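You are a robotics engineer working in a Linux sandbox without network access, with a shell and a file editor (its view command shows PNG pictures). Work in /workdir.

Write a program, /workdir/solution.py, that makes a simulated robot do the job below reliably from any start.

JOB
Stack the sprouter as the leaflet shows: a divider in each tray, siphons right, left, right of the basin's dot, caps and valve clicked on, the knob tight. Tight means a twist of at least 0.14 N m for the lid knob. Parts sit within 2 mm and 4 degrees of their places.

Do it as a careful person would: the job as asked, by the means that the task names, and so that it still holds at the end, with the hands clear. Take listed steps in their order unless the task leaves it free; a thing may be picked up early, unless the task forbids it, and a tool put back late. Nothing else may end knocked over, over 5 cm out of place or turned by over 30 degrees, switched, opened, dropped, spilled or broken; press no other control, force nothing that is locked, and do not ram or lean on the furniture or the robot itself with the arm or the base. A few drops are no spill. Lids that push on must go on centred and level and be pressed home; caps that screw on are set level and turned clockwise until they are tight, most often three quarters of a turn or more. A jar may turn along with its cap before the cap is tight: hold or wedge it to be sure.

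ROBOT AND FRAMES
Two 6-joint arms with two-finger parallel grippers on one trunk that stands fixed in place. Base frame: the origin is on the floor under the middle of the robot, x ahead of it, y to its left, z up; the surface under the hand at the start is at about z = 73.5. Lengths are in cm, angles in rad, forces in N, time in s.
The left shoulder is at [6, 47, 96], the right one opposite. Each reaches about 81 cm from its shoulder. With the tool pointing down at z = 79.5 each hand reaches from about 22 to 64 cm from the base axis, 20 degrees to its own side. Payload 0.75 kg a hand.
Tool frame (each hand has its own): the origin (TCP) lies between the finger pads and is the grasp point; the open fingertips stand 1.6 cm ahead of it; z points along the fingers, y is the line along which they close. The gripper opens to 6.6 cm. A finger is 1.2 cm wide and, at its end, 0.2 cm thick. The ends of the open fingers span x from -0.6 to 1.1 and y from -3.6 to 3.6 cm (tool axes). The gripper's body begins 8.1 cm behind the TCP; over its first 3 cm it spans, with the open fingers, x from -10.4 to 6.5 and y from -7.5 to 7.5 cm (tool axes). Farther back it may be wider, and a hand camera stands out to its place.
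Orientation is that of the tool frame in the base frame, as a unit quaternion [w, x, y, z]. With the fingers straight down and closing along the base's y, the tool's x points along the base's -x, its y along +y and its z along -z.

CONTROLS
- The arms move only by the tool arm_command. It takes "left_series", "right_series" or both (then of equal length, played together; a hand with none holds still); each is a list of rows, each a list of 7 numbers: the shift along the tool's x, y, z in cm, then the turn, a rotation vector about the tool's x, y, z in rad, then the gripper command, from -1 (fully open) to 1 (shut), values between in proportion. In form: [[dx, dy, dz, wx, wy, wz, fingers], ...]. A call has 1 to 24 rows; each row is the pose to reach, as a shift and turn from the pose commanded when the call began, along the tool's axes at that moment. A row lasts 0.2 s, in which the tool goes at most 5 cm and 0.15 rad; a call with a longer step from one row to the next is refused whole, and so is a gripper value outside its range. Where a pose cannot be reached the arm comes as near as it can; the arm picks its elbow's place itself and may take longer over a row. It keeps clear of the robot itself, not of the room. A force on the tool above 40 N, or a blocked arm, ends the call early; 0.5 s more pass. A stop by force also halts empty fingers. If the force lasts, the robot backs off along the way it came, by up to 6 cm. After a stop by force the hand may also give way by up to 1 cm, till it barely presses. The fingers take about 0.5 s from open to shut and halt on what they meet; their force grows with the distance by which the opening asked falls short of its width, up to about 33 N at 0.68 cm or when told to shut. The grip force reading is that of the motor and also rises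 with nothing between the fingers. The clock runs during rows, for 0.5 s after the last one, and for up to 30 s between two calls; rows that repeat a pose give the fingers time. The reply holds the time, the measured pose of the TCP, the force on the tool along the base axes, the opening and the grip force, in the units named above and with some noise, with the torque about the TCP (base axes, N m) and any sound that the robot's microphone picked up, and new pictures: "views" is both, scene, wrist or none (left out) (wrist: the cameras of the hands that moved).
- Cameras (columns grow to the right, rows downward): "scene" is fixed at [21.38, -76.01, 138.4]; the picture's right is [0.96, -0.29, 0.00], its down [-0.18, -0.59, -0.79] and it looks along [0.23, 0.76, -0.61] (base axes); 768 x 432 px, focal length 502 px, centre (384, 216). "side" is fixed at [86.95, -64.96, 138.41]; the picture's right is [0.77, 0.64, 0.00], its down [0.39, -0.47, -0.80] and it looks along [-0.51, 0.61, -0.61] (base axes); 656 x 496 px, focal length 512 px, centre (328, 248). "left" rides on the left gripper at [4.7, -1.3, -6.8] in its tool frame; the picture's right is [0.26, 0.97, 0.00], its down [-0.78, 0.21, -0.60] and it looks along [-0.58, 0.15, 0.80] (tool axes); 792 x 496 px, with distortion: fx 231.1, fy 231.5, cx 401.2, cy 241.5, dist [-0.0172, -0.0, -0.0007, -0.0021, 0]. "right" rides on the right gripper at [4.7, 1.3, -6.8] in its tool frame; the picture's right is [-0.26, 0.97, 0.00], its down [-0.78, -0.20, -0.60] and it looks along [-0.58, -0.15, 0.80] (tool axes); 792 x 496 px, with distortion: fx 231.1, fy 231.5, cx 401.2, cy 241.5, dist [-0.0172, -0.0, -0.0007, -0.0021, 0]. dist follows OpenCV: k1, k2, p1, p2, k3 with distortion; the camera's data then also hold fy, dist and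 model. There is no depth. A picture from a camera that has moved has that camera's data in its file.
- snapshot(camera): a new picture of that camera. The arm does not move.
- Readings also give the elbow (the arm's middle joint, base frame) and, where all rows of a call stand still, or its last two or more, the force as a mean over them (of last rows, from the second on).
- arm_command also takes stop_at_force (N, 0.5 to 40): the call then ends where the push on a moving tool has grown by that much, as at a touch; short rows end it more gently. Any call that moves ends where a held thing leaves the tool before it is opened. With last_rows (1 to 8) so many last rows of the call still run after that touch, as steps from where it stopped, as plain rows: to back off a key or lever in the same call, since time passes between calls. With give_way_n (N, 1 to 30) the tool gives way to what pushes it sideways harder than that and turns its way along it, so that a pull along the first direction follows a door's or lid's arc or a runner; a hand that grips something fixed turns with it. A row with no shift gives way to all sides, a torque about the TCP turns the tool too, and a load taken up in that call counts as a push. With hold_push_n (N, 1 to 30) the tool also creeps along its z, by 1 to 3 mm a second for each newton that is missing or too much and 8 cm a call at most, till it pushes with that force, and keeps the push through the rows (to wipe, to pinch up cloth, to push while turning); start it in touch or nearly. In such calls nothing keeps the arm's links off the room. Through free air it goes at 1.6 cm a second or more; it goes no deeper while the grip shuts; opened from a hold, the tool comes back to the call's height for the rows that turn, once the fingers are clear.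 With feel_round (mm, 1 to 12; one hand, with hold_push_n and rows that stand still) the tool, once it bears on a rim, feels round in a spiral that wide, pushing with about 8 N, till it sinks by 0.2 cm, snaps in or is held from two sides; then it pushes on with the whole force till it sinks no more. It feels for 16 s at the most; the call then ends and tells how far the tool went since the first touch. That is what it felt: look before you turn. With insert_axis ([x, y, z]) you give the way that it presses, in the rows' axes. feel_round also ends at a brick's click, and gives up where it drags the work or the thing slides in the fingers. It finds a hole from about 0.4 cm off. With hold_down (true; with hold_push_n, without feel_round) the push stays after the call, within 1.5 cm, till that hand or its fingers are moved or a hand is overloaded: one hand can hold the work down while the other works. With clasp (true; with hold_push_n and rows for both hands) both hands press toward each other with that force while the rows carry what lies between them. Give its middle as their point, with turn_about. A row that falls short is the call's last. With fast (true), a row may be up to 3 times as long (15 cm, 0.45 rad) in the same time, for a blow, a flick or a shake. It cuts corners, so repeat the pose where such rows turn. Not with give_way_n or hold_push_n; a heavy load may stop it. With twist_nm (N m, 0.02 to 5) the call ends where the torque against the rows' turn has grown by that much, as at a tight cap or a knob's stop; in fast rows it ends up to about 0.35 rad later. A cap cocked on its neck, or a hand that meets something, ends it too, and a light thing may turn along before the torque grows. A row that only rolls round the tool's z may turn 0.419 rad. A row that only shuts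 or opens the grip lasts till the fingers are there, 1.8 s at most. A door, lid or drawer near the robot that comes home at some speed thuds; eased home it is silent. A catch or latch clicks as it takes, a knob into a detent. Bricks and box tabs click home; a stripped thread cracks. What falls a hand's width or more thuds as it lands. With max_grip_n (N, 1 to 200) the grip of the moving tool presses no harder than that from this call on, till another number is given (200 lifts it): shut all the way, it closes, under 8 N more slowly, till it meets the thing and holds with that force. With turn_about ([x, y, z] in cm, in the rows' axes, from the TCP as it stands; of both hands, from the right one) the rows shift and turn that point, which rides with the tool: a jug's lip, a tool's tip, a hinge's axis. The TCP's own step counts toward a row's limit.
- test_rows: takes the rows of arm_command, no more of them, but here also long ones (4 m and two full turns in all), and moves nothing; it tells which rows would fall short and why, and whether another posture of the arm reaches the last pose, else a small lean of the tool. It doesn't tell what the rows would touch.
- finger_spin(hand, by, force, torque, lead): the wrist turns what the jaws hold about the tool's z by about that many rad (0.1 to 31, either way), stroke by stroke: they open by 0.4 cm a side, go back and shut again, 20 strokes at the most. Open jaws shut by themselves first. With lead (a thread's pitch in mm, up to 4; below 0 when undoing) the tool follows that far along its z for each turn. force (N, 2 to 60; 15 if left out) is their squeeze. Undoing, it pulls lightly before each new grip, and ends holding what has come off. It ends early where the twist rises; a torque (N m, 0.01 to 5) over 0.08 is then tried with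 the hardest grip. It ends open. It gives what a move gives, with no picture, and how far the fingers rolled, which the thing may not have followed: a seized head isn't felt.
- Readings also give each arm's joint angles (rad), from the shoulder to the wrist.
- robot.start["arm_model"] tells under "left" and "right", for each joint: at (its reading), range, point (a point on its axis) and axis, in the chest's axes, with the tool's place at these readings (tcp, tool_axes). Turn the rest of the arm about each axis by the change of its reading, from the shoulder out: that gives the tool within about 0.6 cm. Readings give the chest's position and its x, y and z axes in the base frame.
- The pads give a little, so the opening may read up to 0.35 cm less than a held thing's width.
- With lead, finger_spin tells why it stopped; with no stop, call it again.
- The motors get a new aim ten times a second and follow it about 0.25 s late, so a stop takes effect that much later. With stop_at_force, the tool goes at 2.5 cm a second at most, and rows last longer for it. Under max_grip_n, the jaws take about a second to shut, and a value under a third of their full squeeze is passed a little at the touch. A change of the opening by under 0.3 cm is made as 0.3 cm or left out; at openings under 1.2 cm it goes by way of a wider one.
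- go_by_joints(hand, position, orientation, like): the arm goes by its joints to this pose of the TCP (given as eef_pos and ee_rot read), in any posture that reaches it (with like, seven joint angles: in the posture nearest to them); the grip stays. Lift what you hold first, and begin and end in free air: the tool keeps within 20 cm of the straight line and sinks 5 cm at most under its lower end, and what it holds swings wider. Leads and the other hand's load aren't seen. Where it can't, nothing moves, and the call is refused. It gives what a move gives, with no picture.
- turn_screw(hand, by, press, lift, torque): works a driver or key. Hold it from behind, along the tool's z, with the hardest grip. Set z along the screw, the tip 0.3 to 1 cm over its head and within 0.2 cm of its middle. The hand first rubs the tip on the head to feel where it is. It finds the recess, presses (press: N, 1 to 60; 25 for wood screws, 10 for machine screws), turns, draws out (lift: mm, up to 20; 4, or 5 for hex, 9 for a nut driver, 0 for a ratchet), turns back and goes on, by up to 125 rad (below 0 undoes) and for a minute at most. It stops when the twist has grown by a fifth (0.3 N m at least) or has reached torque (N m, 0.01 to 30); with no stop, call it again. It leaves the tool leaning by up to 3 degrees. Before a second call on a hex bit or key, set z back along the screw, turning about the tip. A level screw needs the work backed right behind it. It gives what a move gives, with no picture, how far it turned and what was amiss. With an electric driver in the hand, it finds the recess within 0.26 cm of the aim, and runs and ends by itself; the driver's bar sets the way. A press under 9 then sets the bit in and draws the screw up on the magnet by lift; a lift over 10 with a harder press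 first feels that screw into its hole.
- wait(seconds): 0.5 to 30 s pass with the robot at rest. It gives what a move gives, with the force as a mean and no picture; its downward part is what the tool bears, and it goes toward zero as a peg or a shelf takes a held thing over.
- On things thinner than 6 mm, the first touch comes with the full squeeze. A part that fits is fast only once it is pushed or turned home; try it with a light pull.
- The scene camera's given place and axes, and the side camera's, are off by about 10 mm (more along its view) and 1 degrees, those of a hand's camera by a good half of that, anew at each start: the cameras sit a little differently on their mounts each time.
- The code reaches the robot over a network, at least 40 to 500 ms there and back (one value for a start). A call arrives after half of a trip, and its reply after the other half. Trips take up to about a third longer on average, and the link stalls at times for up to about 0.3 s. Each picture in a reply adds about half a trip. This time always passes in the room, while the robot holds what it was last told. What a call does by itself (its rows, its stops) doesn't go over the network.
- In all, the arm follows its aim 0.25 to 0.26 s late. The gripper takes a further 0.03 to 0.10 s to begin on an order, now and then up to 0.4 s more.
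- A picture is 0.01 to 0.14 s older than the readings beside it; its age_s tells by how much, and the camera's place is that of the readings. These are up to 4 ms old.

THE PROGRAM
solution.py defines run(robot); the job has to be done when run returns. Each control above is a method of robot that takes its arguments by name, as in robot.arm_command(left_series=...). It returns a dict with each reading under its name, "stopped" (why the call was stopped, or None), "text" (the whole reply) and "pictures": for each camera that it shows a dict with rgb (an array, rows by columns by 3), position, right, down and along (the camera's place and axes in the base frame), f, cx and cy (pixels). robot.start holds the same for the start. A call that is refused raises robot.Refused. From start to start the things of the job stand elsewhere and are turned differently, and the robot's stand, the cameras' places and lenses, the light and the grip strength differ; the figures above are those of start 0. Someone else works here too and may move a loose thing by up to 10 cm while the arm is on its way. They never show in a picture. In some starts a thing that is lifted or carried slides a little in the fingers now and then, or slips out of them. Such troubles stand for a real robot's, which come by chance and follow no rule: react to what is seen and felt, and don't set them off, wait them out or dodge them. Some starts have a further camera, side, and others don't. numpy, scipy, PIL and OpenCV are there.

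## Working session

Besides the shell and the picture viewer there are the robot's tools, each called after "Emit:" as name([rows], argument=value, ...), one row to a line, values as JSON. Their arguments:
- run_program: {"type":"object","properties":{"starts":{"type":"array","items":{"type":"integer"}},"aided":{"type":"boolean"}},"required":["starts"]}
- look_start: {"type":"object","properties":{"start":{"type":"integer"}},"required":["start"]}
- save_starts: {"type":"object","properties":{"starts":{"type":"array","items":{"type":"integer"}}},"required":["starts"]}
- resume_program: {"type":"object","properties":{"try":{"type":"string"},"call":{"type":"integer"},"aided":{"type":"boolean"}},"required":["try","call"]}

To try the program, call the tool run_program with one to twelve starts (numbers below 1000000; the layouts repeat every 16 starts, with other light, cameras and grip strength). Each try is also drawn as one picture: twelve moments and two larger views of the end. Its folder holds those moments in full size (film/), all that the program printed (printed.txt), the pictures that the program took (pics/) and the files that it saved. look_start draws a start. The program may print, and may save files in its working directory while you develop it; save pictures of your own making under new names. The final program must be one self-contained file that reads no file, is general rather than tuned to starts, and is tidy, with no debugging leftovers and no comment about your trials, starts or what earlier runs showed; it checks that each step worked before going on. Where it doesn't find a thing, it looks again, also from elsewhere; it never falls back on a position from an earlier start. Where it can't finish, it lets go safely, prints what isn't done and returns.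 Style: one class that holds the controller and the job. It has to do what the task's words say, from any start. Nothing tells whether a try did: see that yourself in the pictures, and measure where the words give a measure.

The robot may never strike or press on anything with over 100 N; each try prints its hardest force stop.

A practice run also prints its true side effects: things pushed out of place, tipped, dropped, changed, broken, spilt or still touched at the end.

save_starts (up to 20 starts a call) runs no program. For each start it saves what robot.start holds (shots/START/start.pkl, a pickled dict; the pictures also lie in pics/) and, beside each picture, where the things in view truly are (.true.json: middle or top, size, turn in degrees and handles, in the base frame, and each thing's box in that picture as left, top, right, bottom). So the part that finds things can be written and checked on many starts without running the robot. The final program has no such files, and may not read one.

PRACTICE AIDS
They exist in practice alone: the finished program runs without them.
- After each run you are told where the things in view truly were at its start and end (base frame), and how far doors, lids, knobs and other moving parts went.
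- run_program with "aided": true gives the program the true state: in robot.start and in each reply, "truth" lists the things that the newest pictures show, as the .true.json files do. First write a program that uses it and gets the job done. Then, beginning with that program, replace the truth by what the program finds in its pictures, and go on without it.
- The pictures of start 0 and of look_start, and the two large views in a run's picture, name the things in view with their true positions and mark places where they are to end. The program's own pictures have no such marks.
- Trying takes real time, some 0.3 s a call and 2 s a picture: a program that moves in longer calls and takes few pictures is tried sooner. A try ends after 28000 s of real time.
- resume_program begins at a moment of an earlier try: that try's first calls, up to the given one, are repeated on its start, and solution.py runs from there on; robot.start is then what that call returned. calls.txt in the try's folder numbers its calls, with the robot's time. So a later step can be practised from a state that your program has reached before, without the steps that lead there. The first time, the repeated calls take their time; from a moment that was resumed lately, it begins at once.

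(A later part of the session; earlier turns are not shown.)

```bash
cd /workdir; cat src/e_move.py src/f_plan.py
```

```text
    # ---- Moving ----

    def note(self, reply):
        """Takes over the readings of a reply."""
        self.reply = reply
        self.heard += ''.join(line for line in reply['text'].splitlines() if line.startswith('heard'))
        for hand in HANDS:
            w, x, y, z = reply[hand + '_ee_rot']
            self.read[hand] = frame(reply[hand + '_eef_pos'], Rotation.from_quat([x, y, z, w]).as_matrix())
        return reply

    def pose(self, hand):
        return self.true_pose(hand, self.read[hand])

    def joints(self, hand):
        return joints_for(hand, self.read[hand])

    def opening(self, hand):
        return self.reply[hand + '_grip_width']

    def view(self, hand):
        """The picture of the last move."""
        return self.make_view(hand, self.reply['pictures'][hand], self.read[hand], self.opening(hand))

    def joints_at(self, hand, pose, exact=True):
        """The joint readings at which the tool really is at a pose, or None where it is too far."""
        stand, offsets, sag, wrist = self.errors[hand].reshape(4, 6)
        joints = joints_for(hand, frame(SHOULDER[hand]) @ inv(pose_of(stand)) @ frame(-SHOULDER[hand])
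                            @ pose @ inv(pose_of(wrist)))
        if joints is None:
            return None
        result = joints - offsets
        for _ in range(2 * exact):
            result = joints - offsets - sag * weight_torques(hand, result)
        return result

    def strain(self, hand, pose):
        return strain_of(self.joints_at(hand, pose, False))

    def jump(self, hand, aim):
        """Goes to a commanded pose by the joints, after which the commanded pose is known."""
        x, y, z, w = Rotation.from_matrix(aim[:3, :3]).as_quat()
        self.note(self.robot.go_by_joints(hand=hand, position=aim[:3, 3].tolist(), orientation=[w, x, y, z]))
        self.aim[hand] = aim
        self.adrift.discard(hand)

    def command(self, hand, aims, look=False, **options):
        """Sends commanded poses as rows."""
        while aims:
            chunk, aims = aims[:20], aims[20:]
            rows = [[*step_of(inv(self.aim[hand]) @ aim).tolist(), self.grip[hand]] for aim in chunk]
            views = 'wrist' if look and not aims else 'none'
            self.note(self.robot.arm_command(**{hand + '_series': rows}, views=views, **options))
            self.aim[hand] = chunk[-1]
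            if self.reply['stopped']:
                self.lose_aim(hand)
                break
        return self.reply

    def lose_aim(self, hand):
        """Notes that the robot has taken the measured pose for the commanded one."""
        self.aim[hand] = self.read[hand]
        self.adrift.add(hand)

    def aim_for(self, hand, joints, ways, push=0.):
        """The aims with which the joints come to rest at these angles, after moving these ways."""
        weight, friction = self.extra_lag[hand]
        return joints - lag_of(hand, joints, ways, push) - weight - ways * friction

    def steer(self, hand, legs, **options):
        """Takes the joints' aims through legs, each an end and a pace in cm a row."""
        last, aims = joints_for(hand, self.aim[hand]), [self.aim[hand]]
        for index, (end, pace) in enumerate(legs, 1):
            for count in range(1, 200):
                shares = 1 - (1 - np.arange(1, count + 1) / count) ** (1.5 if index == len(legs) else 1)
                leg = [tool_pose(hand, last + (end - last) * share) for share in shares]
                steps = np.array([step_of(inv(a) @ b) for a, b in zip(aims[-1:] + leg, leg)])
                if norm(steps[:, :3], axis=1).max() < pace and norm(steps[:, 3:], axis=1).max() < min(.145, pace / 12):
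                    break
            aims, last = aims + leg, end
        self.command(hand, aims[1:] + aims[-1:], **options)

    def drive(self, hand, *goals, pace=4.5, free=True, **options):
        """Takes the joints through goals, allowing for their lag, and learns that lag in free air.

        Each leg begins by taking up the friction; a joint that is to stay rests in the middle of it.
        """
        joints, legs = self.joints(hand), []
        for goal in goals:
            ways = np.sign(goal - joints) * (abs(goal - joints) > LEAST_MOVE)
            far, goal = abs(goal - joints) > .01, np.where(ways, goal, joints)
            legs += [(self.aim_for(hand, joints, ways), 4.5), (self.aim_for(hand, goal, ways), pace)]
            joints = goal
        self.steer(hand, legs, **options)
        if self.reply['stopped']:
            raise Mishap('the arm was stopped')
        if free and hand not in self.adrift:
            miss = np.clip(self.joints(hand) - joints, -.012, .012) * far * [.08, .2, .1, .1, .12, .1]
            self.extra_lag[hand] += [miss, miss * ways]

    def move(self, hand, *poses, **options):
        """Takes the tool through true poses."""
        goals = [self.joints_at(hand, pose) for pose in poses]
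        if any(goal is None for goal in goals):
            raise Mishap('a pose is out of reach')
        self.drive(hand, *goals, **options)

    def rise(self, hand, height, **options):
        start = self.pose(hand)
        self.move(hand, self.lifted(hand, start, start[2, 3] + height), pace=1.2, **options)

    def pitched(self, hand, pose, height):
        """The pose that the shoulder alone raises by a height."""
        joints = self.joints_at(hand, pose)
        if joints is None:
            raise Mishap('a pose is out of reach')
        return self.true_pose(hand, None, joints=joints - PITCH * height / norm(pose[:2, 3] - SHOULDER[hand][:2]))

    def fine_joints(self, hand, pose, point):
        """The joints that bring a point of the tool, and its heading, to a pose, with waist and elbow kept still."""
        joints, used = self.joints(hand), PITCH + WRIST > 0
        for _ in range(4):
            now = self.true_pose(hand, None, joints=joints)
            miss = np.r_[carried(pose, point) - carried(now, point), turn_of(pose @ inv(now))[2]]
            rolls = [link[2, axis] for link, axis in zip(link_poses(hand, joints), AXES)]
            levers = np.vstack([jacobian(hand, joints, carried(now, point)), rolls])
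            joints[used] += np.linalg.solve(levers[:, used], miss)
        return joints

    def trim(self, hand, pose, point):
        """Sets the wrist so that the shoulder alone brings a point of the tool to its place at a pose."""
        for effort in range(4):
            change = (self.fine_joints(hand, pose, point) - self.joints(hand)) * WRIST
            change *= abs(change) > [1, 1, 1, .003, .003, .007]
            if not change.any():
                break
            self.drive(hand, self.joints(hand) + change + .0012 * effort * np.sign(change), pace=1)

    def push(self, hand, force):
        """Presses straight down from where the tool bears on something."""
        self.steer(hand, [(self.aim_for(hand, self.joints(hand), PITCH, force), .5)] * 2)

    def rub(self, hand, point, radius):
        """Takes a point of the tool once round a level circle, by the wrist alone."""
        aim = joints_for(hand, self.aim[hand])
        levers = jacobian(hand, aim, carried(self.aim[hand], point))[:2, 3:5]
        circle = np.linalg.solve(levers, rings((radius, 0))[::2, :2].T).T
        self.command(hand, [tool_pose(hand, aim + [0, 0, 0, *turn, 0]) for turn in [*circle, circle[0], (0, 0)]])

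    def roll(self, hand, angle, pace=.1, **options):
        """Turns the tool clockwise about its own axis, by the last joint alone."""
        angles = np.linspace(0, angle, int(abs(angle) / pace) + 2)[1:]
        return self.command(hand, [self.aim[hand] @ spun(share) for share in [*angles, angle]], **options)

    def set_fingers(self, hand, opening):
        self.grip[hand] = 1 - 2 * opening / FULL_OPENING
        self.command(hand, [self.aim[hand]] * 3)

    # ---- Keeping clear ----

    def ground_under(self, points):
        return self.table + sampled(self.ground, cells_of(points))

    def gap(self, hand, pose, opening, spared=()):
        """How far the hand at this pose, and what it holds, stay from the other parts and the room.

        The room is the robot's platform, the ground, and walls that may stand at the table's ends.
        """
        points, held = hand_points(round(opening, 1)), self.held[hand]
        if held and held not in spared:
            sides = [np.linspace(-size / 2, size / 2, 2 + int(size / 1.5)) for size in KINDS[held.kind].size]
            points = np.vstack([points, carried(held.in_hand, block(*sides))])
        body, grazing, points = points[:, 2] < -6.2, .5 * (points[:, 2] > .7), carried(pose, points)
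        others = [part for part in self.parts if part is not held and part not in spared]
        return min(gap_between(points[~body], others), gap_between(points[body], others) - .6,
                   norm(np.maximum(points[:, ::2] - PLATFORM, 0), axis=1).min() - 2,
                   (points[:, 2] - self.ground_under(points) + grazing - .3 * body).min(),
                   points[:, 1].min() - self.ends[0], self.ends[1] - points[:, 1].max())

    def lifted(self, hand, pose, height):
        """The pose raised to a height, and drawn in towards the shoulder as far as the reach demands."""
        pose = raised(pose, max(0, height - pose[2, 3]))
        inward = frame(unit((SHOULDER[hand] - pose[:3, 3] + 20 * pose[:3, 2]) * [1, 1, 0]))
        for _ in range(20):
            joints = self.joints_at(hand, pose, False)
            if joints is not None and joints[2] > WORKING[2, 0]:
                break
            pose = inward @ pose
        return pose

    def way_is_clear(self, hand, way, margin):
        joints = [self.joints_at(hand, pose, False) for pose in way]
        if any(angles is None for angles in joints):
            return False
        for a, b in zip(joints, joints[1:]):
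            count = 2 + int(abs(b - a) @ [50, 50, 40, 25, 25, 12] / 4)
            if any(self.gap(hand, self.true_pose(hand, None, joints=between), self.opening(hand)) < margin
                   for between in np.linspace(a, b, count)[1:]):
                return False
        return True

    def ways(self, hand, start, goal):
        """Ways between two poses, the simplest and lowest first: straight; up, across and down; by a detour."""
        yield [start, goal]
        low = max(start[2, 3], goal[2, 3])
        for (legs, detour), height in product(((1, 0), (3, 0), (3, 12)),
                                              np.arange(low, max(low + 6, self.table + 40), 3)):
            up, down = ([self.lifted(hand, pose, z) for z in np.linspace(pose[2, 3], height, legs + 1)[1:]]
                        for pose in (start, goal))
            for column in (up, down) if detour else ():
                inward = frame(detour * unit((MIDDLES[hand] - column[-1][:3, 3]) * [1, 1, 0]))
                column.append(self.lifted(hand, inward @ column[-1], height))
            yield [start, *up, *down[::-1], goal]

    def travel(self, hand, goal, **options):
        """Goes to a pose by the first way that is clear, by a wide margin where there is one."""
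        if hand in self.adrift:
            self.jump(hand, self.aim[hand])
        start = self.pose(hand)
        room = min(self.gap(hand, pose, self.opening(hand)) for pose in (start, goal)) - .4
        for margin in (2, .7):
            for way in self.ways(hand, start, goal):
                if self.way_is_clear(hand, way, min(margin, room)):
                    self.move(hand, *way[1:], pace=3.5 if self.held[hand] else 4.7, **options)
                    return
        raise Mishap('no clear way')

    # ---- Measuring ----

    def look(self, hand, pose):
        self.travel(hand, pose, look=True)
        return self.view(hand)

    def blank(self, hand):
        """A view that tells what the fingers and their load will leave clear."""
        blank = Record(**vars(self.latest[hand]))
        blank.opening, blank.load = FULL_OPENING * (1 - self.grip[hand]) / 2, self.load(hand)
        if self.held[hand]:
            blank.opening = self.opening(hand)
        self.place_view(blank)
        return blank

    def seen_share(self, blank, pose, points):
        """How much of the outline of these points the camera would see with the tool at a pose."""
        points = outline(carried(inv(pose @ self.mount[blank.hand]), points), 24)[0]
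        return (sampled(blank.clear, pixels(blank.lens, points), cv2.BORDER_CONSTANT) * (points[:, 2] > 2)).mean()

    def viewpoints(self, hand, part, near):
        """Two tool poses close to near that show much of a part, from different sides; a load stays over the table."""
        steps = np.arange(-3, 4) * (5 if KINDS[part.kind].size[1] > 5 else 2.5)
        blank, points, options = self.blank(hand), carried(part.pose, KINDS[part.kind].edges[0][0]), []
        tips = [(np.eye(4), 1)]
        if self.held[hand] and self.held[hand].kind in TIERS:
            tips += [(spun(angle, axis), .6) for angle in (.35, -.35) for axis in (0, 1)]
        for shift, (tip, ease) in product(block(steps, steps, [4, 7, 10, 14]), tips):
            pose = frame(shift) @ near @ tip
            ray = (pose @ self.mount[hand])[:3, 3] - part.pose[:3, 3]
            if part.kind == 'divider':
                ease *= min(1, .2 + 3 * abs(unit(ray) @ part.pose[:3, 0]))
            if blank.load is not None:
                ease *= .2 + .8 * sampled(self.top, cells_of(carried(pose, blank.load))).mean() ** 2
            worth = self.seen_share(blank, pose, points) ** 3 * unit(ray)[2] / (norm(ray) + 5) / (norm(shift) + 25)
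            options.append((ease * worth, unit(ray), pose))
        chosen = []
        for _, ray, pose in sorted(options, key=first, reverse=True):
            if (all(ray @ other < np.cos(22 * DEG) for _, other in chosen) and self.strain(hand, pose) < 9
                    and self.gap(hand, pose, blank.opening) > 2):
                chosen.append((pose, ray))
            if len(chosen) == 2:
                break
        return sorted((pose for pose, _ in chosen), key=lambda pose: -norm(pose[:3, 3] - near[:3, 3]))

    def peek(self, hand, points, cameras):
        """A list with one picture of the points, from the best of these places for the camera, or an empty one."""
        blank, joints, options = self.blank(hand), self.joints(hand), []
        for (rank, camera), yaw, lean in product(enumerate(cameras), np.arange(0, 360, 30) * DEG, (0, .35, .7)):
            pose = leaning((0, 0, 0), yaw, lean, heading(camera - SHOULDER[hand]))
            pose = frame(camera - (pose @ self.mount[hand])[:3, 3]) @ pose
            strain = self.strain(hand, pose)
            if strain < 9:
                effort = abs(self.joints_at(hand, pose, False) - joints).sum()
                options.append((3 * rank + effort + strain - 60 * self.seen_share(blank, pose, points), pose))
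        poses = (pose for _, pose in sorted(options, key=first) if self.gap(hand, pose, blank.opening) > 1.5)
        return [self.look(hand, pose) for pose in islice(poses, 1)]

    def refine(self, kind, pose, views, shift=.4, tilt=.03):
        """Fits a part near a pose; one that rests about level is set level. The pose itself is tried as well."""
        found = self.rate(kind, pose, views, [shift, shift, shift / 2, tilt, tilt, shift / (3 if kind in ROUND else 8)])
        place, axis, close = found.pose[:3, 3], found.pose[:3, 2], [.15, .15, .15, .001, .001, .03]
        if kind in ROUND and not .2 < abs(axis[2]) < .98:
            level = round_pose(place, unit(axis * [1, 1, 0]) if abs(axis[2]) < .5 else UP * np.sign(axis[2]))
            found = self.rate(kind, level, views, close, search=False)
        elif tilt_of(found.pose) < 1.2 * DEG or kind == 'divider' and abs(found.pose[2, 1]) < .02 and axis[2] > .98:
            level = frame(place) @ spun(heading(found.pose[:3, 1]) - np.pi / 2)
            found = self.rate(kind, level, views, close, search=False)
        unmoved = self.rate(kind, pose, views, close, search=False)
        return unmoved if unmoved.score > 1.25 * found.score else found

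    def orient(self, part, views):
        """Turns a part's frame to fit the basin's dot, a tray's post or a round part's hole; tells how clearly."""
        def contrast(pose, spot, around, facing):
            values = []
            for view in views:
                if unit(view.camera[:3, 3] - carried(pose, spot[0])) @ pose[:3, :3] @ facing > .35:
                    colour = 'light' if part.kind in ROUND else 'white'
                    inner, outer = (self.shown(view, colour, carried(pose, points)) for points in (spot, around))
                    if len(inner) == len(spot) and len(outer) > 1:
                        values.append(np.log((inner.mean() + 10) / (np.median(outer) + 10)))
            return values

        if part.kind in ROUND:
            end = -KINDS[part.kind].size[2] / 2
            spot, around = rings((.12, end))[::4], rings((.63 if part.kind == 'cap' else .78, end))[::4]
            poses = [round_pose(part.pose[:3, 3], sign * part.pose[:3, 2]) for sign in (1, -1)]
            darkness = [contrast(pose, spot, around, -UP) for pose in poses]
            merits = [-np.mean(values) if values else HOLE for values in darkness]
        elif part.kind in ('basin', 'tray'):
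            poses = turns(part.pose, 4)
            if part.kind == 'basin':
                spot = block([-.15, .15], [-6.3], [-.15, .15])
                merits = [max(contrast(pose, spot, block([-2, -1.5, 1.5, 2], [-6.3], [0]), [0, -1, 0]), default=0)
                          for pose in poses]
            else:
                spot = block([SIPHON], [0], [-.4, -.1, .2])
                merits = [-np.median(contrast(pose, spot, block([1, 3], [-2, 2], [-1]), UP) or 0) for pose in poses]
        else:
            return 0.
        part.pose = poses[np.argmax(merits)]
        return max(merits) - sorted(merits)[-2]

    # ---- Planning ----

    @staticmethod
    def grasps(kind, hand, leans):
        """The ways to hold a part: the tool's pose in the part's frame, the opening to come with, and a cost."""
        def hold(point, yaw, lean, depth):
            return frame(point) @ spun(yaw * DEG) @ spun(lean * DEG, 1) @ DOWN @ frame((-TIP, 0, depth - FINGER[0][0]))

        size = KINDS[kind].size
        if kind in BOXES:
            wall, flip = KINDS[kind].solids[0][0], 180 * (hand == 'left')
            return [Record(pose=spun(side * np.pi / 2) @ hold((offset, wall, size[2] / 2 - 1), flip, lean, .9),
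                           opening=2.8, cost=(lean / 20) ** 2 + abs(offset) / 3)
                    for side, offset, lean in product(range(4), (0, 2, -2), leans)
                    if kind != 'tray' or offset or side % 2]
        if kind == 'divider':
            return [Record(pose=hold((0, offset, .3), yaw, lean, .7), opening=1.6,
                           cost=(lean / 20) ** 2 + abs(offset) / 2)
                    for yaw, offset, lean in product((90, 270), (0, 1.5, -1.5, 3, -3), leans)]
        if kind == 'lid':
            return [Record(pose=hold((0, 0, .1), yaw, lean, .6), opening=3.8, cost=(lean / 20) ** 2)
                    for yaw, lean in product(range(0, 360, 30), leans)]
        if 0 in leans:
            height = {'cap': .3, 'valve': .6, 'knob': .7}[kind]
            poses = [(hold((0, 0, height), 0, lean, .6), size[0], lean) for lean in leans]
        else:
            poses = [(hold((0, 0, 0), yaw, sign * lean, size[0] / 2 - .5), size[0], lean - leans[0])
                     for (yaw, sign), lean in product(((0, 1), (180, -1)), leans)]
        if 90 in leans:
            poses += [(spun(np.pi / 2, 1) @ hold((0, 0, 0), yaw, lean, size[0] / 2 - .5), size[2], 40 + abs(lean))
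                      for yaw, lean in product((90, 270), (0, 25, -25))]
        return [Record(pose=pose, opening=width + room, cost=(lean / 20) ** 2 + cost)
                for (pose, width, lean), (room, cost) in product(poses, ((1.8, 0), (1.1, 1.5)))]

    def doubt(self):
        """How far to depart from the best choice, because the present step keeps failing."""
        return max(0, self.failures.count(len(self.stack)) - 2)

    def plan(self, part, goals, leans=LEANS, hands=HANDS):
        """The easiest hand, grasp and goal with which the part can be both taken and set down, or None."""
        def easiest(poses):
            tools = [(pose @ grasp.pose, pose) for pose in poses]
            options = [(self.strain(hand, raised(tool, 4)), tool, pose) for tool, pose in tools if tool[2, 2] < -.55]
            best = np.inf, None
            for strain, tool, pose in sorted(options, key=first):
                if strain < best[0] and self.strain(hand, tool) < np.inf:
                    gap = min(self.gap(hand, raised(tool, height), grasp.opening, [part]) for height in (0, 2))
                    crowding = 0 if gap > .2 else 12 - 30 * gap if gap > -.2 else np.inf
                    best = min(best, (strain + crowding, pose), key=first)
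            return best

        starts = turns(part.pose, 12) if part.kind in ROUND and abs(part.pose[2, 2]) > .7 else [part.pose]
        options = [(grasp.cost + self.doubt() * self.random.random(), hand, grasp)
                   for hand in hands for grasp in self.grasps(part.kind, hand, leans)]
        best, least = None, np.inf
        for cost, hand, grasp in sorted(options, key=first):
            if cost < least:
                taking, start = easiest(starts)
                setting, goal = easiest(goals) if cost + taking / 2 < least else (np.inf, None)
                if cost + taking / 2 + setting < least:
                    least = cost + taking / 2 + setting
                    best = Record(hand=hand, grasp=grasp, start=start, goal=goal, cost=least)
        return best
```

```bash
cd /workdir; cat src/g_start.py src/h_handle.py
```

```text
    # ---- Getting to know the robot and the table ----

    def park(self, hand):
        self.travel(hand, leaning((28, 45 * SIDE[hand], 102)))

    def survey(self, hand):
        """Pictures of the hand's half of the table, from other places after each failure."""
        views, inward = [], 3 * (len(self.failures) % 3)
        for x, y, lean in SURVEY:
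            pose = leaning((x, (y - inward) * SIDE[hand], 102), -15 * DEG * SIDE[hand], lean * DEG)
            self.move(hand, pose, look=True)
            views.append(self.view(hand))
        return views

    def circle(self, hand, target):
        """Pictures of a place from all round, in varied postures."""
        views = []
        for x, y, z, aside, roll in CIRCLE:
            place = target + [x, y * SIDE[hand], z]
            ray, options = unit(target - place), []
            for column, angle in product((aside, -aside, .9, -.9), np.arange(0, 2 * np.pi, .1)):
                towards = Rotation.align_vectors([ray], [unit(np.array([column, -.55, 1]))])[0].as_matrix()
                pose = frame(place, rot(ray * angle) @ towards) @ inv(self.mount[hand])
                joints, points = self.joints_at(hand, pose, False), carried(pose, hand_points(FULL_OPENING))
                if strain_of(joints) < 9 and abs(joints[3]) < 1.3 and (points[:, 2] > target[2] + 8).all() and (
                        points[:, 0] < target[0] + 13).all():
                    options.append((abs(joints[5] + SIDE[hand] * roll) + .3 * (column != aside), pose))
            if options:
                self.move(hand, min(options, key=first)[1], look=True)
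                views.append(self.view(hand))
        return views

    def calibrate(self):
        """Finds the cameras' places and the arms' errors from the fingers and from pictures of the basin."""
        views, rough = [], [1.5, 1.5, 1, .04, .04, .08]
        for hand in HANDS:
            self.jump(hand, leaning((28, 45 * SIDE[hand], 102)))
        for hand in HANDS:
            own = self.survey(hand)
            self.park(hand)
            self.balance(hand, own)
            self.find_mount(hand, own)
            views += own
        for view in views:
            self.place_view(view)
        basin = max(self.hints('basin', views, self.table + 2, 3),
                    key=lambda pose: sum(view.sighting.support - .5 for view in views if self.sight(view, pose, rough)),
                    default=None)
        if basin is None:
            raise Mishap('the basin was not found')
        for hand in HANDS:
            views += self.circle(hand, basin[:3, 3])
            self.park(hand)
        for spread in (rough, [.5, .5, .5, .02, .02, .02], [.3, .3, .3, .02, .02, .02]):
            if sum(bool(self.sight(view, basin, spread)) for view in views) < 6:
                raise Mishap('the basin was not seen well enough')
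            basin = self.adjust_arms(views, basin)
        self.table = basin[2, 3] - 2
        return basin, views

    def take_stock(self, basin, views):
        """Finds the ground and all the parts."""
        self.map_ground(views)
        basin = Record(kind='basin', pose=basin, sought=False)
        if self.orient(basin, views) < .3:
            raise Mishap("the basin's dot was not seen")
        self.parts = [basin]
        for kind, count in COUNTS.items():
            for part in self.find(kind, views, count, self.parts):
                self.orient(part, self.views_on(part.pose[:3, 3], views, 6))
                self.parts.append(part)
        self.map_obstacles()
        for kind, count in COUNTS.items():
            self.lost += [Record(kind=kind, pose=frame((45, 0, 0))) for _ in range(count - len(self.loose(kind)))]
        self.parts += self.lost

    # ---- Finding parts again ----

    def use(self, hand):
        """Gets the other arm out of the way, and opens the empty fingers."""
        other = HANDS[hand == 'left']
        if abs(self.read[other][1, 3]) < 40 or self.read[other][2, 3] < 97:
            self.park(other)
        if not self.held[hand]:
            self.grip[hand] = -1.

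    @staticmethod
    def nearest_hand(place):
        return min(HANDS, key=lambda hand: norm(place[:2] - SHOULDER[hand][:2]))

    def top_tier(self):
        return [part for part in self.stack if part.kind in TIERS][-1]

    def place_part(self, part, pose):
        """Notes where a part is; the stack moves as one."""
        shift = pose @ inv(part.pose)
        for member in self.stack if part in self.stack and part.kind in TIERS else [part]:
            member.pose = shift @ member.pose

    def miss(self, part, trouble='is not where it was'):
        """The mishap of a part that has to be searched for."""
        self.lost.append(part)
        return Mishap(f'the {part.kind} {trouble}')

    def confirm(self, part, views, **options):
        """Takes a part's pose from views that have to show it near its noted place."""
        found = self.refine(part.kind, part.pose, views, **options) if views else None
        if not views or found.seen < .2 or found.support < KINDS[part.kind].crisp * (.45 if part.sought else .6):
            raise self.miss(part)
        self.place_part(part, found.pose)

    def locate(self, hand, part, near):
        """Measures a part from two sides, close to a tool pose."""
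        views = [self.look(hand, pose) for pose in self.viewpoints(hand, part, near)]
        self.confirm(part, views)
        return views

    def recognise(self, part, views):
        """Looks for a lost part in the views: at its noted place, on the ground, and in or on the stack."""
        size = KINDS[part.kind].size
        others = [other for other in self.parts if other not in self.lost and other not in self.stack]
        fits = [self.refine(part.kind, part.pose, views, .8, .08)] if part.pose[2, 3] > self.table else []
        if part in self.stack and part.kind in TIERS:
            fits += self.find(part.kind, views, 1, others, part.pose[2, 3] - size[2] / 2)
            fits = [found for found in fits if abs(found.pose[2, 3] - part.pose[2, 3]) < 1.5]
        else:
            fits += self.find(part.kind, views, 1, others + self.stack)
        if self.stack and part not in self.stack:
            tier = self.top_tier()
            level = tier.pose[2, 3] + (KINDS[tier.kind].size[2] / 2 - .7) * (1 if part.kind in TIERS else -1)
            fits += [found for found in self.find(part.kind, views, 1, [], level)
                     if norm(found.pose[:2, 3] - tier.pose[:2, 3]) < 6 and not any(
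                         norm(found.pose[:3, 3] - member.pose[:3, 3]) < 1 for member in self.stack)]
        best = max(fits, key=lambda found: found.score, default=None)
        if not best or best.score < .55 * KINDS[part.kind].crisp:
            return False
        if self.stack == [part] and norm(best.pose[:3, 3] - part.pose[:3, 3]) > 2:
            self.stack.clear()
        ways = turns(best.pose, 4 if part.kind in TIERS else 1)
        self.place_part(part, max(ways, key=lambda pose: pose[:3, 0] @ part.pose[:3, 0]))
        if part.kind != 'basin' and part not in self.stack:
            self.orient(part, self.views_on(part.pose[:3, 3], views, 6))
        return True

    def search(self, part):
        """Looks for a lost part from above, first round its last place, then all over the table."""
        last, views = part.pose[:3, 3] * [1, 1, 0], []
        for place in [last, *sorted(SWEEP, key=lambda place: norm(place - last))]:
            tops = [tier.pose[2, 3] for tier in self.stack if norm(tier.pose[:2, 3] - place[:2]) < 9]
            hand, place = self.nearest_hand(place), place + max([self.table, *tops]) * UP
            self.use(hand)
            inward = heading(SHOULDER[hand] - place)
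            for turn in (-1.3, 0, 1.3):
                cameras = place + carried(spun(inward + turn), [(9, 0, 25), (15, 0, 28), (22, 0, 30)])
                views += self.peek(hand, place + rings((11, 1)), cameras)
            if views and self.recognise(part, views[-9:]):
                part.sought = True
                self.lost = [other for other in self.lost if other is not part]
                return
        raise Mishap(f'the {part.kind} was not found')

    # ---- Handling ----

    def surround(self, part, plan):
        """Brings the open fingers round a part, with a last look on the way."""
        hand, grasp, part.pose = plan.hand, plan.grasp, plan.start
        self.grip[hand] = 1 - 2 * grasp.opening / FULL_OPENING
        goal = part.pose @ grasp.pose
        self.travel(hand, self.lifted(hand, goal, goal[2, 3] + 5))
        self.move(hand, raised(goal, 2.6), pace=1, look=True)
        view = self.view(hand)
        self.confirm(part, [view], shift=.25, tilt=.01)
        # One picture tells little of a shift along its rays, or within a divider that it shows edge on.
        shift, ray = part.pose[:3, 3] - plan.start[:3, 3], unit(view.camera[:3, 3] - part.pose[:3, 3])
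        if norm(shift @ part.pose[:3, 0] if part.kind == 'divider' else np.cross(shift, ray)) > .45:
            raise Mishap(f'the {part.kind} has moved')
        part.pose = plan.start
        self.move(hand, goal, pace=1)
        if self.pose(hand)[2, 3] > goal[2, 3] + .3:
            self.move(hand, raised(goal, -.15), pace=1, free=False)
        if self.pose(hand)[2, 3] > goal[2, 3] + .6:
            raise self.miss(part)
        self.trim(hand, raised(goal, self.pose(hand)[2, 3] - goal[2, 3]), np.array([TIP, 0, 1]))

    def take(self, part, goals, leans=LEANS):
        """Measures and grips a part so that it can be brought to one of the goals."""
        plan = self.plan(part, goals, leans)
        if plan:
            self.use(plan.hand)
            views = self.locate(plan.hand, part, plan.start @ plan.grasp.pose)
            if part.kind == 'tray' or part.kind in ROUND and abs(part.pose[2, 2]) > .7:
                self.orient(part, views)
            plan = self.plan(part, goals, leans, [plan.hand])
        if not plan:
            if part.sought:
                self.make_room(part)
            raise self.miss(part, 'cannot be taken as it seems to lie')
        self.surround(part, plan)
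        self.set_fingers(plan.hand, 0)
        if self.opening(plan.hand) < .1:
            raise self.miss(part)
        # The pads centre the part and square it up, but for the turn of the lid about its stud.
        off = step_of(inv(self.pose(plan.hand)) @ part.pose @ plan.grasp.pose) * [1, 0, 1, 0, 1, part.kind == 'lid']
        part.in_hand, part.width = pose_of(off) @ inv(plan.grasp.pose), self.opening(plan.hand)
        self.held[plan.hand] = part
        return plan

    def lift(self, hand):
        self.rise(hand, 4, look=True)
        self.check_hold(hand)

    def check_grip(self, hand):
        """Makes sure that the part is still between the fingers."""
        part = self.held[hand]
        if self.opening(hand) < max(.1, part.width - .5):
            part.pose, self.held[hand] = frame((self.pose(hand) @ part.in_hand)[:3, 3] * [1, 1, 0]), None
            raise self.miss(part)

    def check_hold(self, hand):
        """Measures, in the last move's picture, how the part sits between the fingers."""
        self.check_grip(hand)
        part, view = self.held[hand], self.view(hand)
        view.load = None
        self.place_view(view)
        if part.kind in ROUND:
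            view.clear |= np.uint8(cv2.dilate(self.layer(view, KINDS[part.kind].colour, True), np.ones((9, 9))))
        spread = [.15, .003, .2, .001, .03, .01 if part.kind == 'lid' else .001]
        fits = [(self.fit(part.kind, view.tool @ raised(part.in_hand, slip), [view], spread, HELD_EDGES.get(part.kind),
                          axes=view.tool[:3, :3]), odds) for slip, odds in SLIPS[:2 if part.kind in ROUND else 3]]
        found = max(fits, key=lambda fit: fit[0].support * fit[1])[0]
        if found.support > .5 * KINDS[part.kind].crisp:
            part.in_hand = inv(view.tool) @ found.pose

    def let_go(self, hand):
        """Eases the arm, opens the fingers a little and draws them up."""
        part, self.held[hand] = self.held[hand], None
        part.pose = self.pose(hand) @ part.in_hand
        self.drive(hand, self.joints(hand), free=False)
        self.set_fingers(hand, self.opening(hand) + 1.2)
        self.rise(hand, 5, free=False)

    def set_down(self, hand, goal):
        """Sets the held part down at a pose on the ground."""
        part = self.held[hand]
        self.travel(hand, raised(goal, 3) @ inv(part.in_hand), look=True)
        self.check_hold(hand)
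        self.move(hand, raised(goal, 1) @ inv(part.in_hand), pace=1)
        self.move(hand, raised(goal, -.4) @ inv(part.in_hand), pace=1, free=False)
        self.let_go(hand)
        part.pose = frame(part.pose[:3, 3] * [1, 1, 0] + goal[2, 3] * UP, goal[:3, :3])

    def shift(self, part, goals, leans=LEANS):
        """Moves a part to one of these poses on the ground."""
        plan = self.take(part, goals, leans)
        self.lift(plan.hand)
        self.set_down(plan.hand, plan.goal)

    # ---- Making room ----

    def free_places(self, kind, spared, margin):
        """Level poses on even ground where a part of this kind has room."""
        size = np.array(KINDS[kind].size)
        taken = np.uint8(self.top < 1) | cv2.dilate(np.uint8(self.ground > 1.01), np.ones((9, 9)))
        taken |= np.uint8(cv2.morphologyEx(self.ground, cv2.MORPH_GRADIENT, np.ones((2, 2))) > .5)
        for part in self.parts:
            if part not in spared:
                cells = cells_of(carried(part.pose, corners(part.kind)))
                cv2.fillConvexPoly(taken, cv2.convexHull(cells.round().astype(np.int32)), 1)
        offsets = np.arange(-30, 31) * CELL
        grid, poses = block(offsets, offsets, [0]).reshape(61, 61, 3), []
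        for yaw in [0] if kind in ROUND else range(0, 180, 30) if kind == 'divider' else [0, -8, 8, -16, 16]:
            kernel = np.uint8((abs(carried(spun(-yaw * DEG), grid)) < size / 2 + margin).all(2))
            free = cv2.dilate(taken, kernel, borderValue=1)[::2, ::2] == 0
            poses += [frame((*place, self.table + ground + size[2] / 2)) @ spun(yaw * DEG)
                      for place, ground in zip(PLAN[::2, ::2][free], self.ground[::2, ::2][free])]
        return poses

    def places_for(self, part, cost):
        """A few free places for a part, apart from each other, the cheapest first."""
        places = []
        for pose in sorted(self.free_places(part.kind, [part], 1 if part.kind in TIERS else 2.5), key=cost):
            if len(places) < 10 + 2 * self.doubt() and all(
                    norm(pose[:2, 3] - other[:2, 3]) > 4
                    or part.kind == 'divider' and abs(pose[:3, 0] @ other[:3, 0]) < .7 for other in places):
                places.append(pose)
        return places[-10:]

    def tell_ends(self, part):
        """Looks at both ends of a round part that lies, to tell which is open."""
        hand, views = self.nearest_hand(part.pose[:3, 3]), []
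        self.use(hand)
        for end in (1, -1):
            cameras = [part.pose[:3, 3] + height * (UP + end * part.pose[:3, 2]) for height in (11, 14, 17)]
            views += self.peek(hand, carried(part.pose, 1.5 * corners(part.kind)), cameras)
        self.confirm(part, views)
        self.orient(part, views)

    def ways_for(self, part, places):
        """The goals and leans with which a part can be stood upright, or else be laid so that it then can."""
        def handy(pose):
            return any(self.strain(hand, pose @ grasp.pose) < 1
                       and self.gap(hand, pose @ grasp.pose, grasp.opening, [part]) > .45
                       for grasp in self.grasps(part.kind, hand, (45,))[::2])

        if part.kind not in ROUND:
            return [([pose for place in places[:5] for pose in turns(place, 4)], LEANS)]
        size, hand = KINDS[part.kind].size, self.nearest_hand(part.pose[:3, 3])
        upright = [pose for place in places for pose in turns(place, 12)]
        if part.pose[2, 2] > .7:
            return [(upright[:60], LEANS)]
        lying = (round_pose(pose[:3, 3] - (size[2] - size[0]) / 2 * UP, pose[:3, 0]) for pose in upright)
        lying = list(islice(filter(handy, lying), 16))
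        if part.pose[2, 2] > -.7:
            return [(upright[:60], (45, 41, 49)), (lying, (90, 70, 110))]
        return [(lying, (135, 131, 139)), ([pose @ DOWN for pose in upright[24:]], (180, 165, 195))]

    def set_aside(self, part, keep_off):
        """Stands a part upright, in easy reach and away from some places; it is turned over a quarter at a time."""
        def cost(pose):
            crowding = max(0, ROOM - norm(keep_off - pose[:2, 3], axis=1).min())
            return norm(pose[:2, 3] - part.pose[:2, 3]) + 2 * max(0, abs(min(reaches(pose)) - 42) - 7) + 20 * crowding

        for _ in range(5):
            if abs(part.pose[2, 2]) < .7:
                self.tell_ends(part)
            ways = self.ways_for(part, self.places_for(part, cost))
            plans = (self.plan(part, *way) for way in ways)
            costs = [plan.cost + 5 * rank if plan else np.inf for rank, plan in enumerate(plans)]
            self.shift(part, *ways[np.argmin(costs)])
            if part.pose[2, 2] > .7:
                return
        raise Mishap(f'the {part.kind} is not upright')

    def make_room(self, part):
        """Sets aside the closest neighbour of a part that can itself be taken."""
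        def distance(other):
            return gap_between(carried(part.pose, corners(part.kind)), [other])

        part.sought = False
        for other in sorted(self.loose('tray', 'tank', 'lid', *ROUND), key=distance):
            leans = LEANS if other.pose[2, 2] > .7 else (90, 70, 110) if other.pose[2, 2] > -.7 else (180,)
            if other is not part and distance(other) < 4 and self.plan(other, [other.pose], leans):
                self.set_aside(other, np.array([kept.pose[:2, 3] for kept in [part, *self.stack[:1]]]))
                return

    def relay(self, part, goals, limit):
        """Sets a part down between the arms, if it can be brought from there to the goals at a cost under limit."""
        places = self.places_for(part, lambda pose: max(reaches(pose)))
        poses = [pose for place in places for pose in turns(place, 2 if part.kind == 'divider' else 4)]
        plans = filter(None, (self.plan(Record(kind=part.kind, pose=pose), goals) for pose in poses))
        poses = [plan.start for plan in sorted(plans, key=lambda plan: plan.cost) if plan.cost < limit][:8]
        if self.plan(part, poses, FAR_LEANS):
            self.shift(part, poses, FAR_LEANS)
```

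```bash
cd /workdir; cat dev/harness.py | head -150; cat exp/x.py | head -150; cat exp/e11.py
```

```text
import pickle, glob, time
np.set_printoptions(precision=2, suppress=True, linewidth=200)
NAME={'sprouter basin':'basin','seed tray':'tray','water tank':'tank','sprouter lid':'lid','tray divider':'divider','siphon cap':'cap','drip valve':'valve','lid knob':'knob'}
class Proxy:
    def __init__(s,r,n=0): s.r=r; s.n=n; s.start=r.start; s.Refused=r.Refused; s.log=[]
    def __getattr__(s,k):
        f=getattr(s.r,k)
        def g(**a):
            s.n+=1; o=f(**a); s.log.append((s.n,k,{x:y for x,y in a.items() if 'series' not in x},{x:y for x,y in o.items() if x not in('pictures','truth')})); return o
        return g
class Pk(pickle.Pickler):
    def reducer_override(s,o):
        import types
        return (types.SimpleNamespace,(),dict(vars(o))) if isinstance(o,Record) else NotImplemented
class Un(pickle.Unpickler):
    def find_class(s,m,n): return Record if n=='SimpleNamespace' else super().find_class(m,n)
def dump(o,f): Pk(open(f,'wb')).dump(o)
def load(f): return Un(open(f,'rb')).load()
def slim(v):
    d=dict(vars(v)); d['layers']={}; d['clear']=None; d['rgb']=cv2.imencode('.png',v.rgb)[1] if v.rgb.ndim==3 else v.rgb; return Record(**d)
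def fat(S,v):
    v=Record(**vars(v)); v.rgb=cv2.imdecode(v.rgb,1); S.place_view(v); return v
def save(S,name):
    d={k:v for k,v in vars(S).items() if k not in('robot','reply','latest','views')}
    d['latest']={h:slim(v) for h,v in S.latest.items()}
    key=f"{S.reply['clock']}_{S.reply['left_eef_pos'][0]}_{S.reply['right_eef_pos'][1]}"
    dump((S.robot.n,d),f'ck_{name}_{S.robot.n}_{key}.pkl')
def resume(cls,robot):
    st=robot.start
    S=cls(Proxy(robot))
    if st['clock']==0: return S,False
    fs=sorted(glob.glob(f"/workdir/runs/*/ck_*_{st['left_eef_pos'][0]}_{st['right_eef_pos'][1]}.pkl"))
    if not fs:
        def miss(f):
            c,a,b=map(float,f[:-4].split('_')[-3:]); return abs(c-st['clock'])*.05+abs(a-st['left_eef_pos'][0])+abs(b-st['right_eef_pos'][1])
        fs=[min(glob.glob('/workdir/runs/*/ck_*.pkl'),key=miss)]; print('nearest checkpoint',fs,st['clock'])
    S.robot.n,d=load(fs[-1]); vars(S).update(d); S.latest={h:fat(S,v) for h,v in S.latest.items()}
    return S,True
def f6(a,b): return ' '.join(f'{x:g}' for x in six(a,b)+0.)
def six(a,b):
    return np.r_[(a[:3,3]-b[:3,3])*10,turn_of(a[:3,:3]@b[:3,:3].T)/DEG].round(1)
MOVES=[]; FITS=[]; DBG=open('dbg.txt','w')
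class X(Sprouter):
    def p(s,*a): print(getattr(s.robot,'n',0),*a,file=DBG,flush=True)
    def drive(s,h,*G,**k):
        q0=s.joints(h); a0=joints_for(h,s.aim[h])
        try: super().drive(h,*G,**k)
        finally: MOVES.append((s.robot.n,h,q0,a0,G[-1],joints_for(h,s.aim[h]),s.joints(h),0,six(s.pose(h),s.true_pose(h,None,joints=G[-1])),s.held[h] and s.held[h].kind))
    def view(s,h):
        v=super().view(h); v.n=s.robot.n; v.truth=s.reply.get('truth'); s.views.append(v); flush(s,12); return v
    def note(s,r):
        super().note(r)
        t=' | '.join(l for l in r['text'].split('\n') if l and not l.startswith(('left_','right_','chest','clock','left j','right j','stops so far'))) if hasattr(s,'views') else ''
        if t: s.p('  >',t.replace('; the commanded pose is now the measured one','').replace(' tool went since the first touch','')[:400])
        return r
    def refine(s,kind,pose,views,*a,**k):
        f=super().refine(kind,pose,views,*a,**k)
        for v in views: v.items=[(kind,f.pose)]
        d=six(f.pose,pose)
        if kind in ROUND: d=np.r_[d[:3],round(np.arccos(min(1,abs(f.pose[:3,2]@pose[:3,2])))/DEG,1)]
        s.p(f'  fit {kind}/{len(views)} {f.support:.2f} seen {f.seen:.1f}:',' '.join(f'{x:g}' for x in d+0.)); return f
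    def orient(s,part,views):
        a=part.pose; r=super().orient(part,views)
        if part.kind not in('tank','lid','divider') and (s.stack or len(views)<3): s.p('  orient',part.kind,round(r,2),'turned',round(norm(turn_of(a@inv(part.pose)))/DEG))
        return r
    def fit(s,*a,**k):
        f=super().fit(*a,**k)
        if 'axes' in k: FITS.append(f)
        return f
    def check_hold(s,h):
        part=s.held[h]; a=part.in_hand; FITS.clear(); super().check_hold(h); f=max(zip(FITS,SLIPS),key=lambda x:x[0].support*x[1][1])[0]; s.views[-1].items=[(part.kind,f.pose)]
        s.p(f'  hold w {s.opening(h)} {f.support:.2f} seen {f.seen:.1f}:',f6(inv(s.views[-1].tool)@f.pose,a))
    def surround(s,part,plan):
        T=plan.start@plan.grasp.pose; s.p('GRAB',part.kind,plan.hand,part.pose[:3,3].round(1),'lean',round(np.arccos(-T[2,2])/DEG),'to',getattr(plan,'goal',plan.start)[:3,3].round(1)); super().surround(part,plan); s.p('  miss',f6(s.pose(plan.hand),T))
    def true_near(s,kind,pose):
        T=[t for t in s.views[-1].truth or [] if NAME.get(t['name'])==kind]
        return min(T,key=lambda t:norm(t['centre']-pose[:3,3])) if T else None
    def hover(s,h,base,rel):
        super().hover(h,base,rel); part=s.held[h]; P=s.pose(h)@part.in_hand; a,b=s.true_near(part.kind,P),s.true_near(base.kind,base.pose)
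        if a and b: s.p('  est-true',((P[:3,3]-base.pose[:3,3]-a['centre']+b['centre'])*10).round(1),'base',b['centre'],b['yaw'],b['tilt'])
    def enter(s,h,goal):
        part=s.held[h]; n=s.robot.n; s.p('  hover',f6(s.pose(h)@part.in_hand,goal)); r=super().enter(h,goal); s.p('  in',r,f6(s.pose(h)@part.in_hand,goal),'F',s.reply[h+'_force']); return r
    def rub(s,h,pt,r):
        a=s.pose(h); super().rub(h,pt,r); s.p('  rub',r,f6(s.pose(h),a),'F',s.reply[h+'_force'])
    def push(s,h,F):
        a=s.pose(h); super().push(h,F); s.p('  push',F,f6(s.pose(h),a),'F',s.reply[h+'_force'])
    def check_seat(s,h,part,base,rel):
        try: super().check_seat(h,part,base,rel)
        finally:
            a,b=s.true_near(part.kind,part.pose),s.true_near(base.kind,base.pose)
            s.p('  SEAT',part.kind,f6(part.pose,base.pose@rel),*([(np.array(a['centre'])-b['centre']).round(1),a['yaw']-b['yaw'],a['tilt']] if a and b else []))
    def recognise(s,part,views):
        r=super().recognise(part,views); s.p('SEARCH',part.kind,r,part.pose[:3,3].round(1),part.pose[:3,2].round(2),[(t['centre'],t['tilt']) for t in views[-1].truth or [] if NAME.get(t['name'])==part.kind]); vars(s).pop('last_fits',0); return r
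    def roll(s,h,angle,*a,**k):
        super().roll(h,angle,*a,**k); r=s.reply; s.p('  roll',round(angle,2),'q5',s.joints(h)[5].round(2),'z',s.pose(h)[2,3].round(2),'F',r[h+'_force'][2],'M',r[h+'_moment'][2]); return r
    def advance(s):
        try: super().advance()
        except Exception as e: s.p('MISHAP',repr(e)); raise
        finally: logs(s)
        vars(s).pop('last_fits',0); save(s,s.stack[-1].kind+str(len(s.stack)) if s.stack else 'stock')
        if not s.stack: s.p('table',s.table,len(s.parts),'lost',[p.kind for p in s.lost],'ends',s.ends)
def flush(S,keep):
    while len(S.views)>keep:
        with open('views.pkl','ab') as f: Pk(f).dump(slim(S.views.pop(0)))
def logs(S): dump((S.robot.log,S.mount,S.errors,S.gains),'log.pkl'); dump(MOVES,'moves.pkl')
def done(S): flush(S,0); logs(S)
def run(robot):
    S,res=resume(X,robot); S.views=[]
    try: job(S)
    except Exception:
        import traceback; S.p(traceback.format_exc()[-900:]); print('failed')
    finally: done(S)
def job(S):
    S.work(); S.withdraw(); S.p('END',S.tight,S.reply['clock'],'cpu',time.process_time(),S.left_to_do())
```

```bash
cd /workdir; grep -n "" runs/030_start72/dbg.txt | awk -F: '{ $1=""; print }' | grep -E "^ ?(2[3-9][0-9]) " | cut -c1-230 | head -120
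```

```text
 231   miss -0.2 0.2 0 -0.5 -0.1 0.2
 233   hold w 1.45 0.43 seen 0.9  0 0 -1.5 0 -1.2 0
 235   fit tray/2 0.70 seen 1.6  -1.4 0.1 -0.4 0 0 0.3
 235   hold w 1.45 0.36 seen 1.0  -0.1 0 0.2 0 0.3 0
 237   hold w 1.45 0.33 seen 1.0  0.1 0 -0.3 0 0 0
 237   fit tray/2 0.62 seen 1.2  -0.3 -0.1 0.1 0 0 -0.1
 237   est-true [-0.6 -0.3 -0.7] base [37.0, 2.9, 81.9] 91.0 0
 237   hover 4.2 4.8 27.8 1.9 -1.3 0.1
 241   in True 1.2 1.4 -1.8 -0.3 0.4 0.1 F [0.5, 1.0, 10.8]
 242   push 10 -0.1 -0.2 0.1 0 0 0.1 F [-3.8, -4.6, 8.2]
 243   push 16 -0.1 -0.2 -0.1 -0.2 0 0 F [-4.8, -7.0, 8.7]
 244   > heard  snap
 244   push 22 -0.1 0.1 -1.1 0 0 0 F [-0.5, -0.7, 17.6]
 250   fit divider/2 0.65 seen 1.9  0.3 -0.1 -0.8 0 0 0
 250 GRAB divider right [ 55.8 -25.5  75.5] lean 12 to [37.1  3.2 81.8]
 252   fit divider/1 0.67 seen 1.0  -3.8 -0.1 -3.2 0 0 0
 254   miss 0 -0.3 0.8 0.1 0.5 0
 256   hold w 0.17 0.78 seen 0.4  -1.4 0 1.3 0 -0.9 0
 258   fit tray/2 0.76 seen 1.4  1.6 1.1 0.2 0 0 0
 258   hold w 0.17 0.60 seen 0.4  -0.7 0 -0.3 0 -0.3 0
 260   hold w 0.17 0.48 seen 0.4  -2.3 0 -0.9 0 -1.7 0
 260   fit tray/2 0.74 seen 1.1  0.1 -0.1 -0.1 0 0 0
 260   est-true [-3.8 -0.1 -1.6] base [37.1, 3.1, 81.9] 91.0 0
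 260   hover -0.8 3.9 39.4 1.6 0.9 0.2
 263   in False 1.3 2.9 12.2 -0.7 0.1 0.5 F [-8.4, -11.1, 22.2]
 266   fit tray/2 0.64 seen 1.5  -0.2 1 0.5 0 0 -0.3
 266   hold w 0.17 0.62 seen 0.4  0.7 0 -1.5 0 11.3 0
 268   hold w 0.17 0.68 seen 0.4  0.9 0 2.7 0 4.2 0
 268   fit tray/2 0.76 seen 1.0  0.4 -0.2 -0.6 0 0 0
 268   est-true [-2.9 -0.5 -2.3] base [37.1, 3.1, 81.9] 91.0 0
 268   hover 1.1 2.5 32.7 1.3 -4.5 -0.3
 271   in True -1.4 1.5 2.1 -0.6 -3.6 0.1 F [-2.8, -3.1, 9.8]
 276   fit divider/2 0.67 seen 1.9  1.2 1.1 5.1 -0.3 -4.9 0.1
 276   fit tray/2 0.59 seen 1.6  0.4 1 0.3 0 0 0
 276   SEAT divider 0.8 0.1 4.8 -0.3 -4.9 0.1 [0.  0.1 0.4] -180.0 5
 276 MISHAP Mishap('the divider does not sit in its place')
 281   fit divider/2 0.68 seen 2.0  0.8 0.8 -1.5 -0.2 -0.4 0.1
 281 GRAB divider left [37.4  3.6 82.1] lean 7 to [37.3  3.5 81.8]
 284   fit divider/1 0.72 seen 0.6  3 0 -0.7 0.2 0.3 -0.2
 285   miss -0.3 -0.5 0 -0.2 0.1 0
 287   hold w 0.17 0.63 seen 0.4  -2.4 0 -0.2 0 0.4 0
 290   fit tray/2 0.10 seen 1.8  5.8 -0.6 0.7 -3.6 1.9 -1.3
 290 MISHAP Mishap('the tray is not where it was')
 291   > heard  thud
 292   hold w 0.17 0.89 seen 0.5  4.6 0 0.7 0 0.2 0
```

```bash
cd /workdir; cat dev/sv.py; python3 dev/sv.py runs/030_start72 250,252,256,258,260,266,268,276 2>&1 | tail -3; cat dev/ins.py; cat dev/et.py
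```

```text
exec(open('/workdir/dev/off.py').read())
exec(open("/workdir/dev/harness.py").read())
def views_of(d,want=None):
    S=blank(); log,S.mount,S.errors,S.gains=load(d+"/log.pkl"); out=[]
    f=open(d+"/views.pkl",'rb'); L=[]
    while f.peek(1):
        o=Un(f).load(); L+=o if isinstance(o,list) else [o]
    for v in L:
        if want and v.n not in want: continue
        v.rgb=cv2.imdecode(v.rgb,1); S.place_view(v); out.append(v)
    return S,out,log
if __name__=='__main__':
    S,V,log=views_of(sys.argv[1],[int(x) for x in sys.argv[2].split(',')] if len(sys.argv)>2 and sys.argv[2] else None); sel=[int(x) for x in sys.argv[2].split(',')] if len(sys.argv)>2 and sys.argv[2] else [v.n for v in V]; ims=[]; px=int(sys.argv[3]) if len(sys.argv)>3 else 135
    for v in V:
        if v.n in sel:
            it=getattr(v,'items',[])
            if it:
                u=pixels(v.lens,carried(inv(v.camera)@it[0][1],corners(it[0][0]))); u=np.clip(u,0,[792,496]); c=(u.min(0)+u.max(0))/2; r=min(max((u.max(0)-u.min(0)).max()*.6,40),246); c=np.clip(c,r,[792-r,496-r])
                im=overlay(v,it,np.r_[c-r,c+r],px/r,True,.8).copy()
            else: im=overlay(v,[],(200,0,600,400),px/200,False,.8).copy()
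            cv2.putText(im,str(v.n),(3,14),0,.5,(0,0,255),2); ims.append(im)
    cv2.imwrite('/workdir/v/a.png',tile(ims,max(1,min(len(ims),700//px))))
import sys,re,glob,numpy as np
kinds=sys.argv[2].split(',')
for f in sorted(glob.glob(f'runs/{sys.argv[1]}*/dbg.txt')):
    kind=None; out=[]
    for l in open(f):
        w=l.split()
        if len(w)<2: continue
        if w[1]=='GRAB': kind=w[2]; lean=re.search(r'lean (\d+)',l).group(1); hand=w[3][0]; et=None
        elif kind not in kinds: continue
        elif w[1]=='est-true': et=np.array(re.search(r'\[(.*?)\]',l).group(1).split(),float)
        elif w[1]=='OFFSET': out.append('\n  '+l.split('OFFSET')[1].strip())
        elif w[1]=='rub': out.append(f' rub{float(w[2]):.2f}:{w[5]}')
        elif w[1]=='hold': sup=w[4]
        elif w[1]=='in':
            v=np.array(w[3:9],float); t=v[:2]-et[:2] if et is not None else v[:2]*np.nan
            out.append(f"\n {w[0]} {kind} {hand}{lean} sup {sup} {w[2][0]} est {v[0]:.1f},{v[1]:.1f} true {t[0]:.1f},{t[1]:.1f} z {v[2]:.1f} tilt {v[3]},{v[4]}")
        elif w[1]=='push' and kind!='knob': out.append(f" p{w[2]}:{w[5]}")
        elif 'snap' in l: out.append(' SNAP')
    print(f.split('/')[1],''.join(out))
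import sys,re,glob,numpy as np,collections
D=collections.defaultdict(list)
for f in sorted(glob.glob(f'runs/{sys.argv[1]}*/dbg.txt')):
    for l in open(f):
        w=l.split()
        if len(w)<2: continue
        if w[1]=='GRAB': kind=w[2]; lean=re.search(r'lean (\d+)',l).group(1); hand=w[3]
        elif w[1]=='est-true':
            et=np.array(re.search(r'\[(.*?)\]',l).group(1).split(),float); b=np.array(re.findall(r'\[(.*?)\]',l)[1].split(','),float)
            r=b[:2]-[6,47 if hand=='left' else -47]; r/=np.linalg.norm(r)
            D[kind,hand,lean].append((et[:2]@r,np.cross(r,et[:2]),et[2]))
for k in sorted(D):
    v=np.array(D[k]); print(*k,len(v),'radial/tang/z mean',v.mean(0).round(2),'sd',v.std(0).round(2))
```

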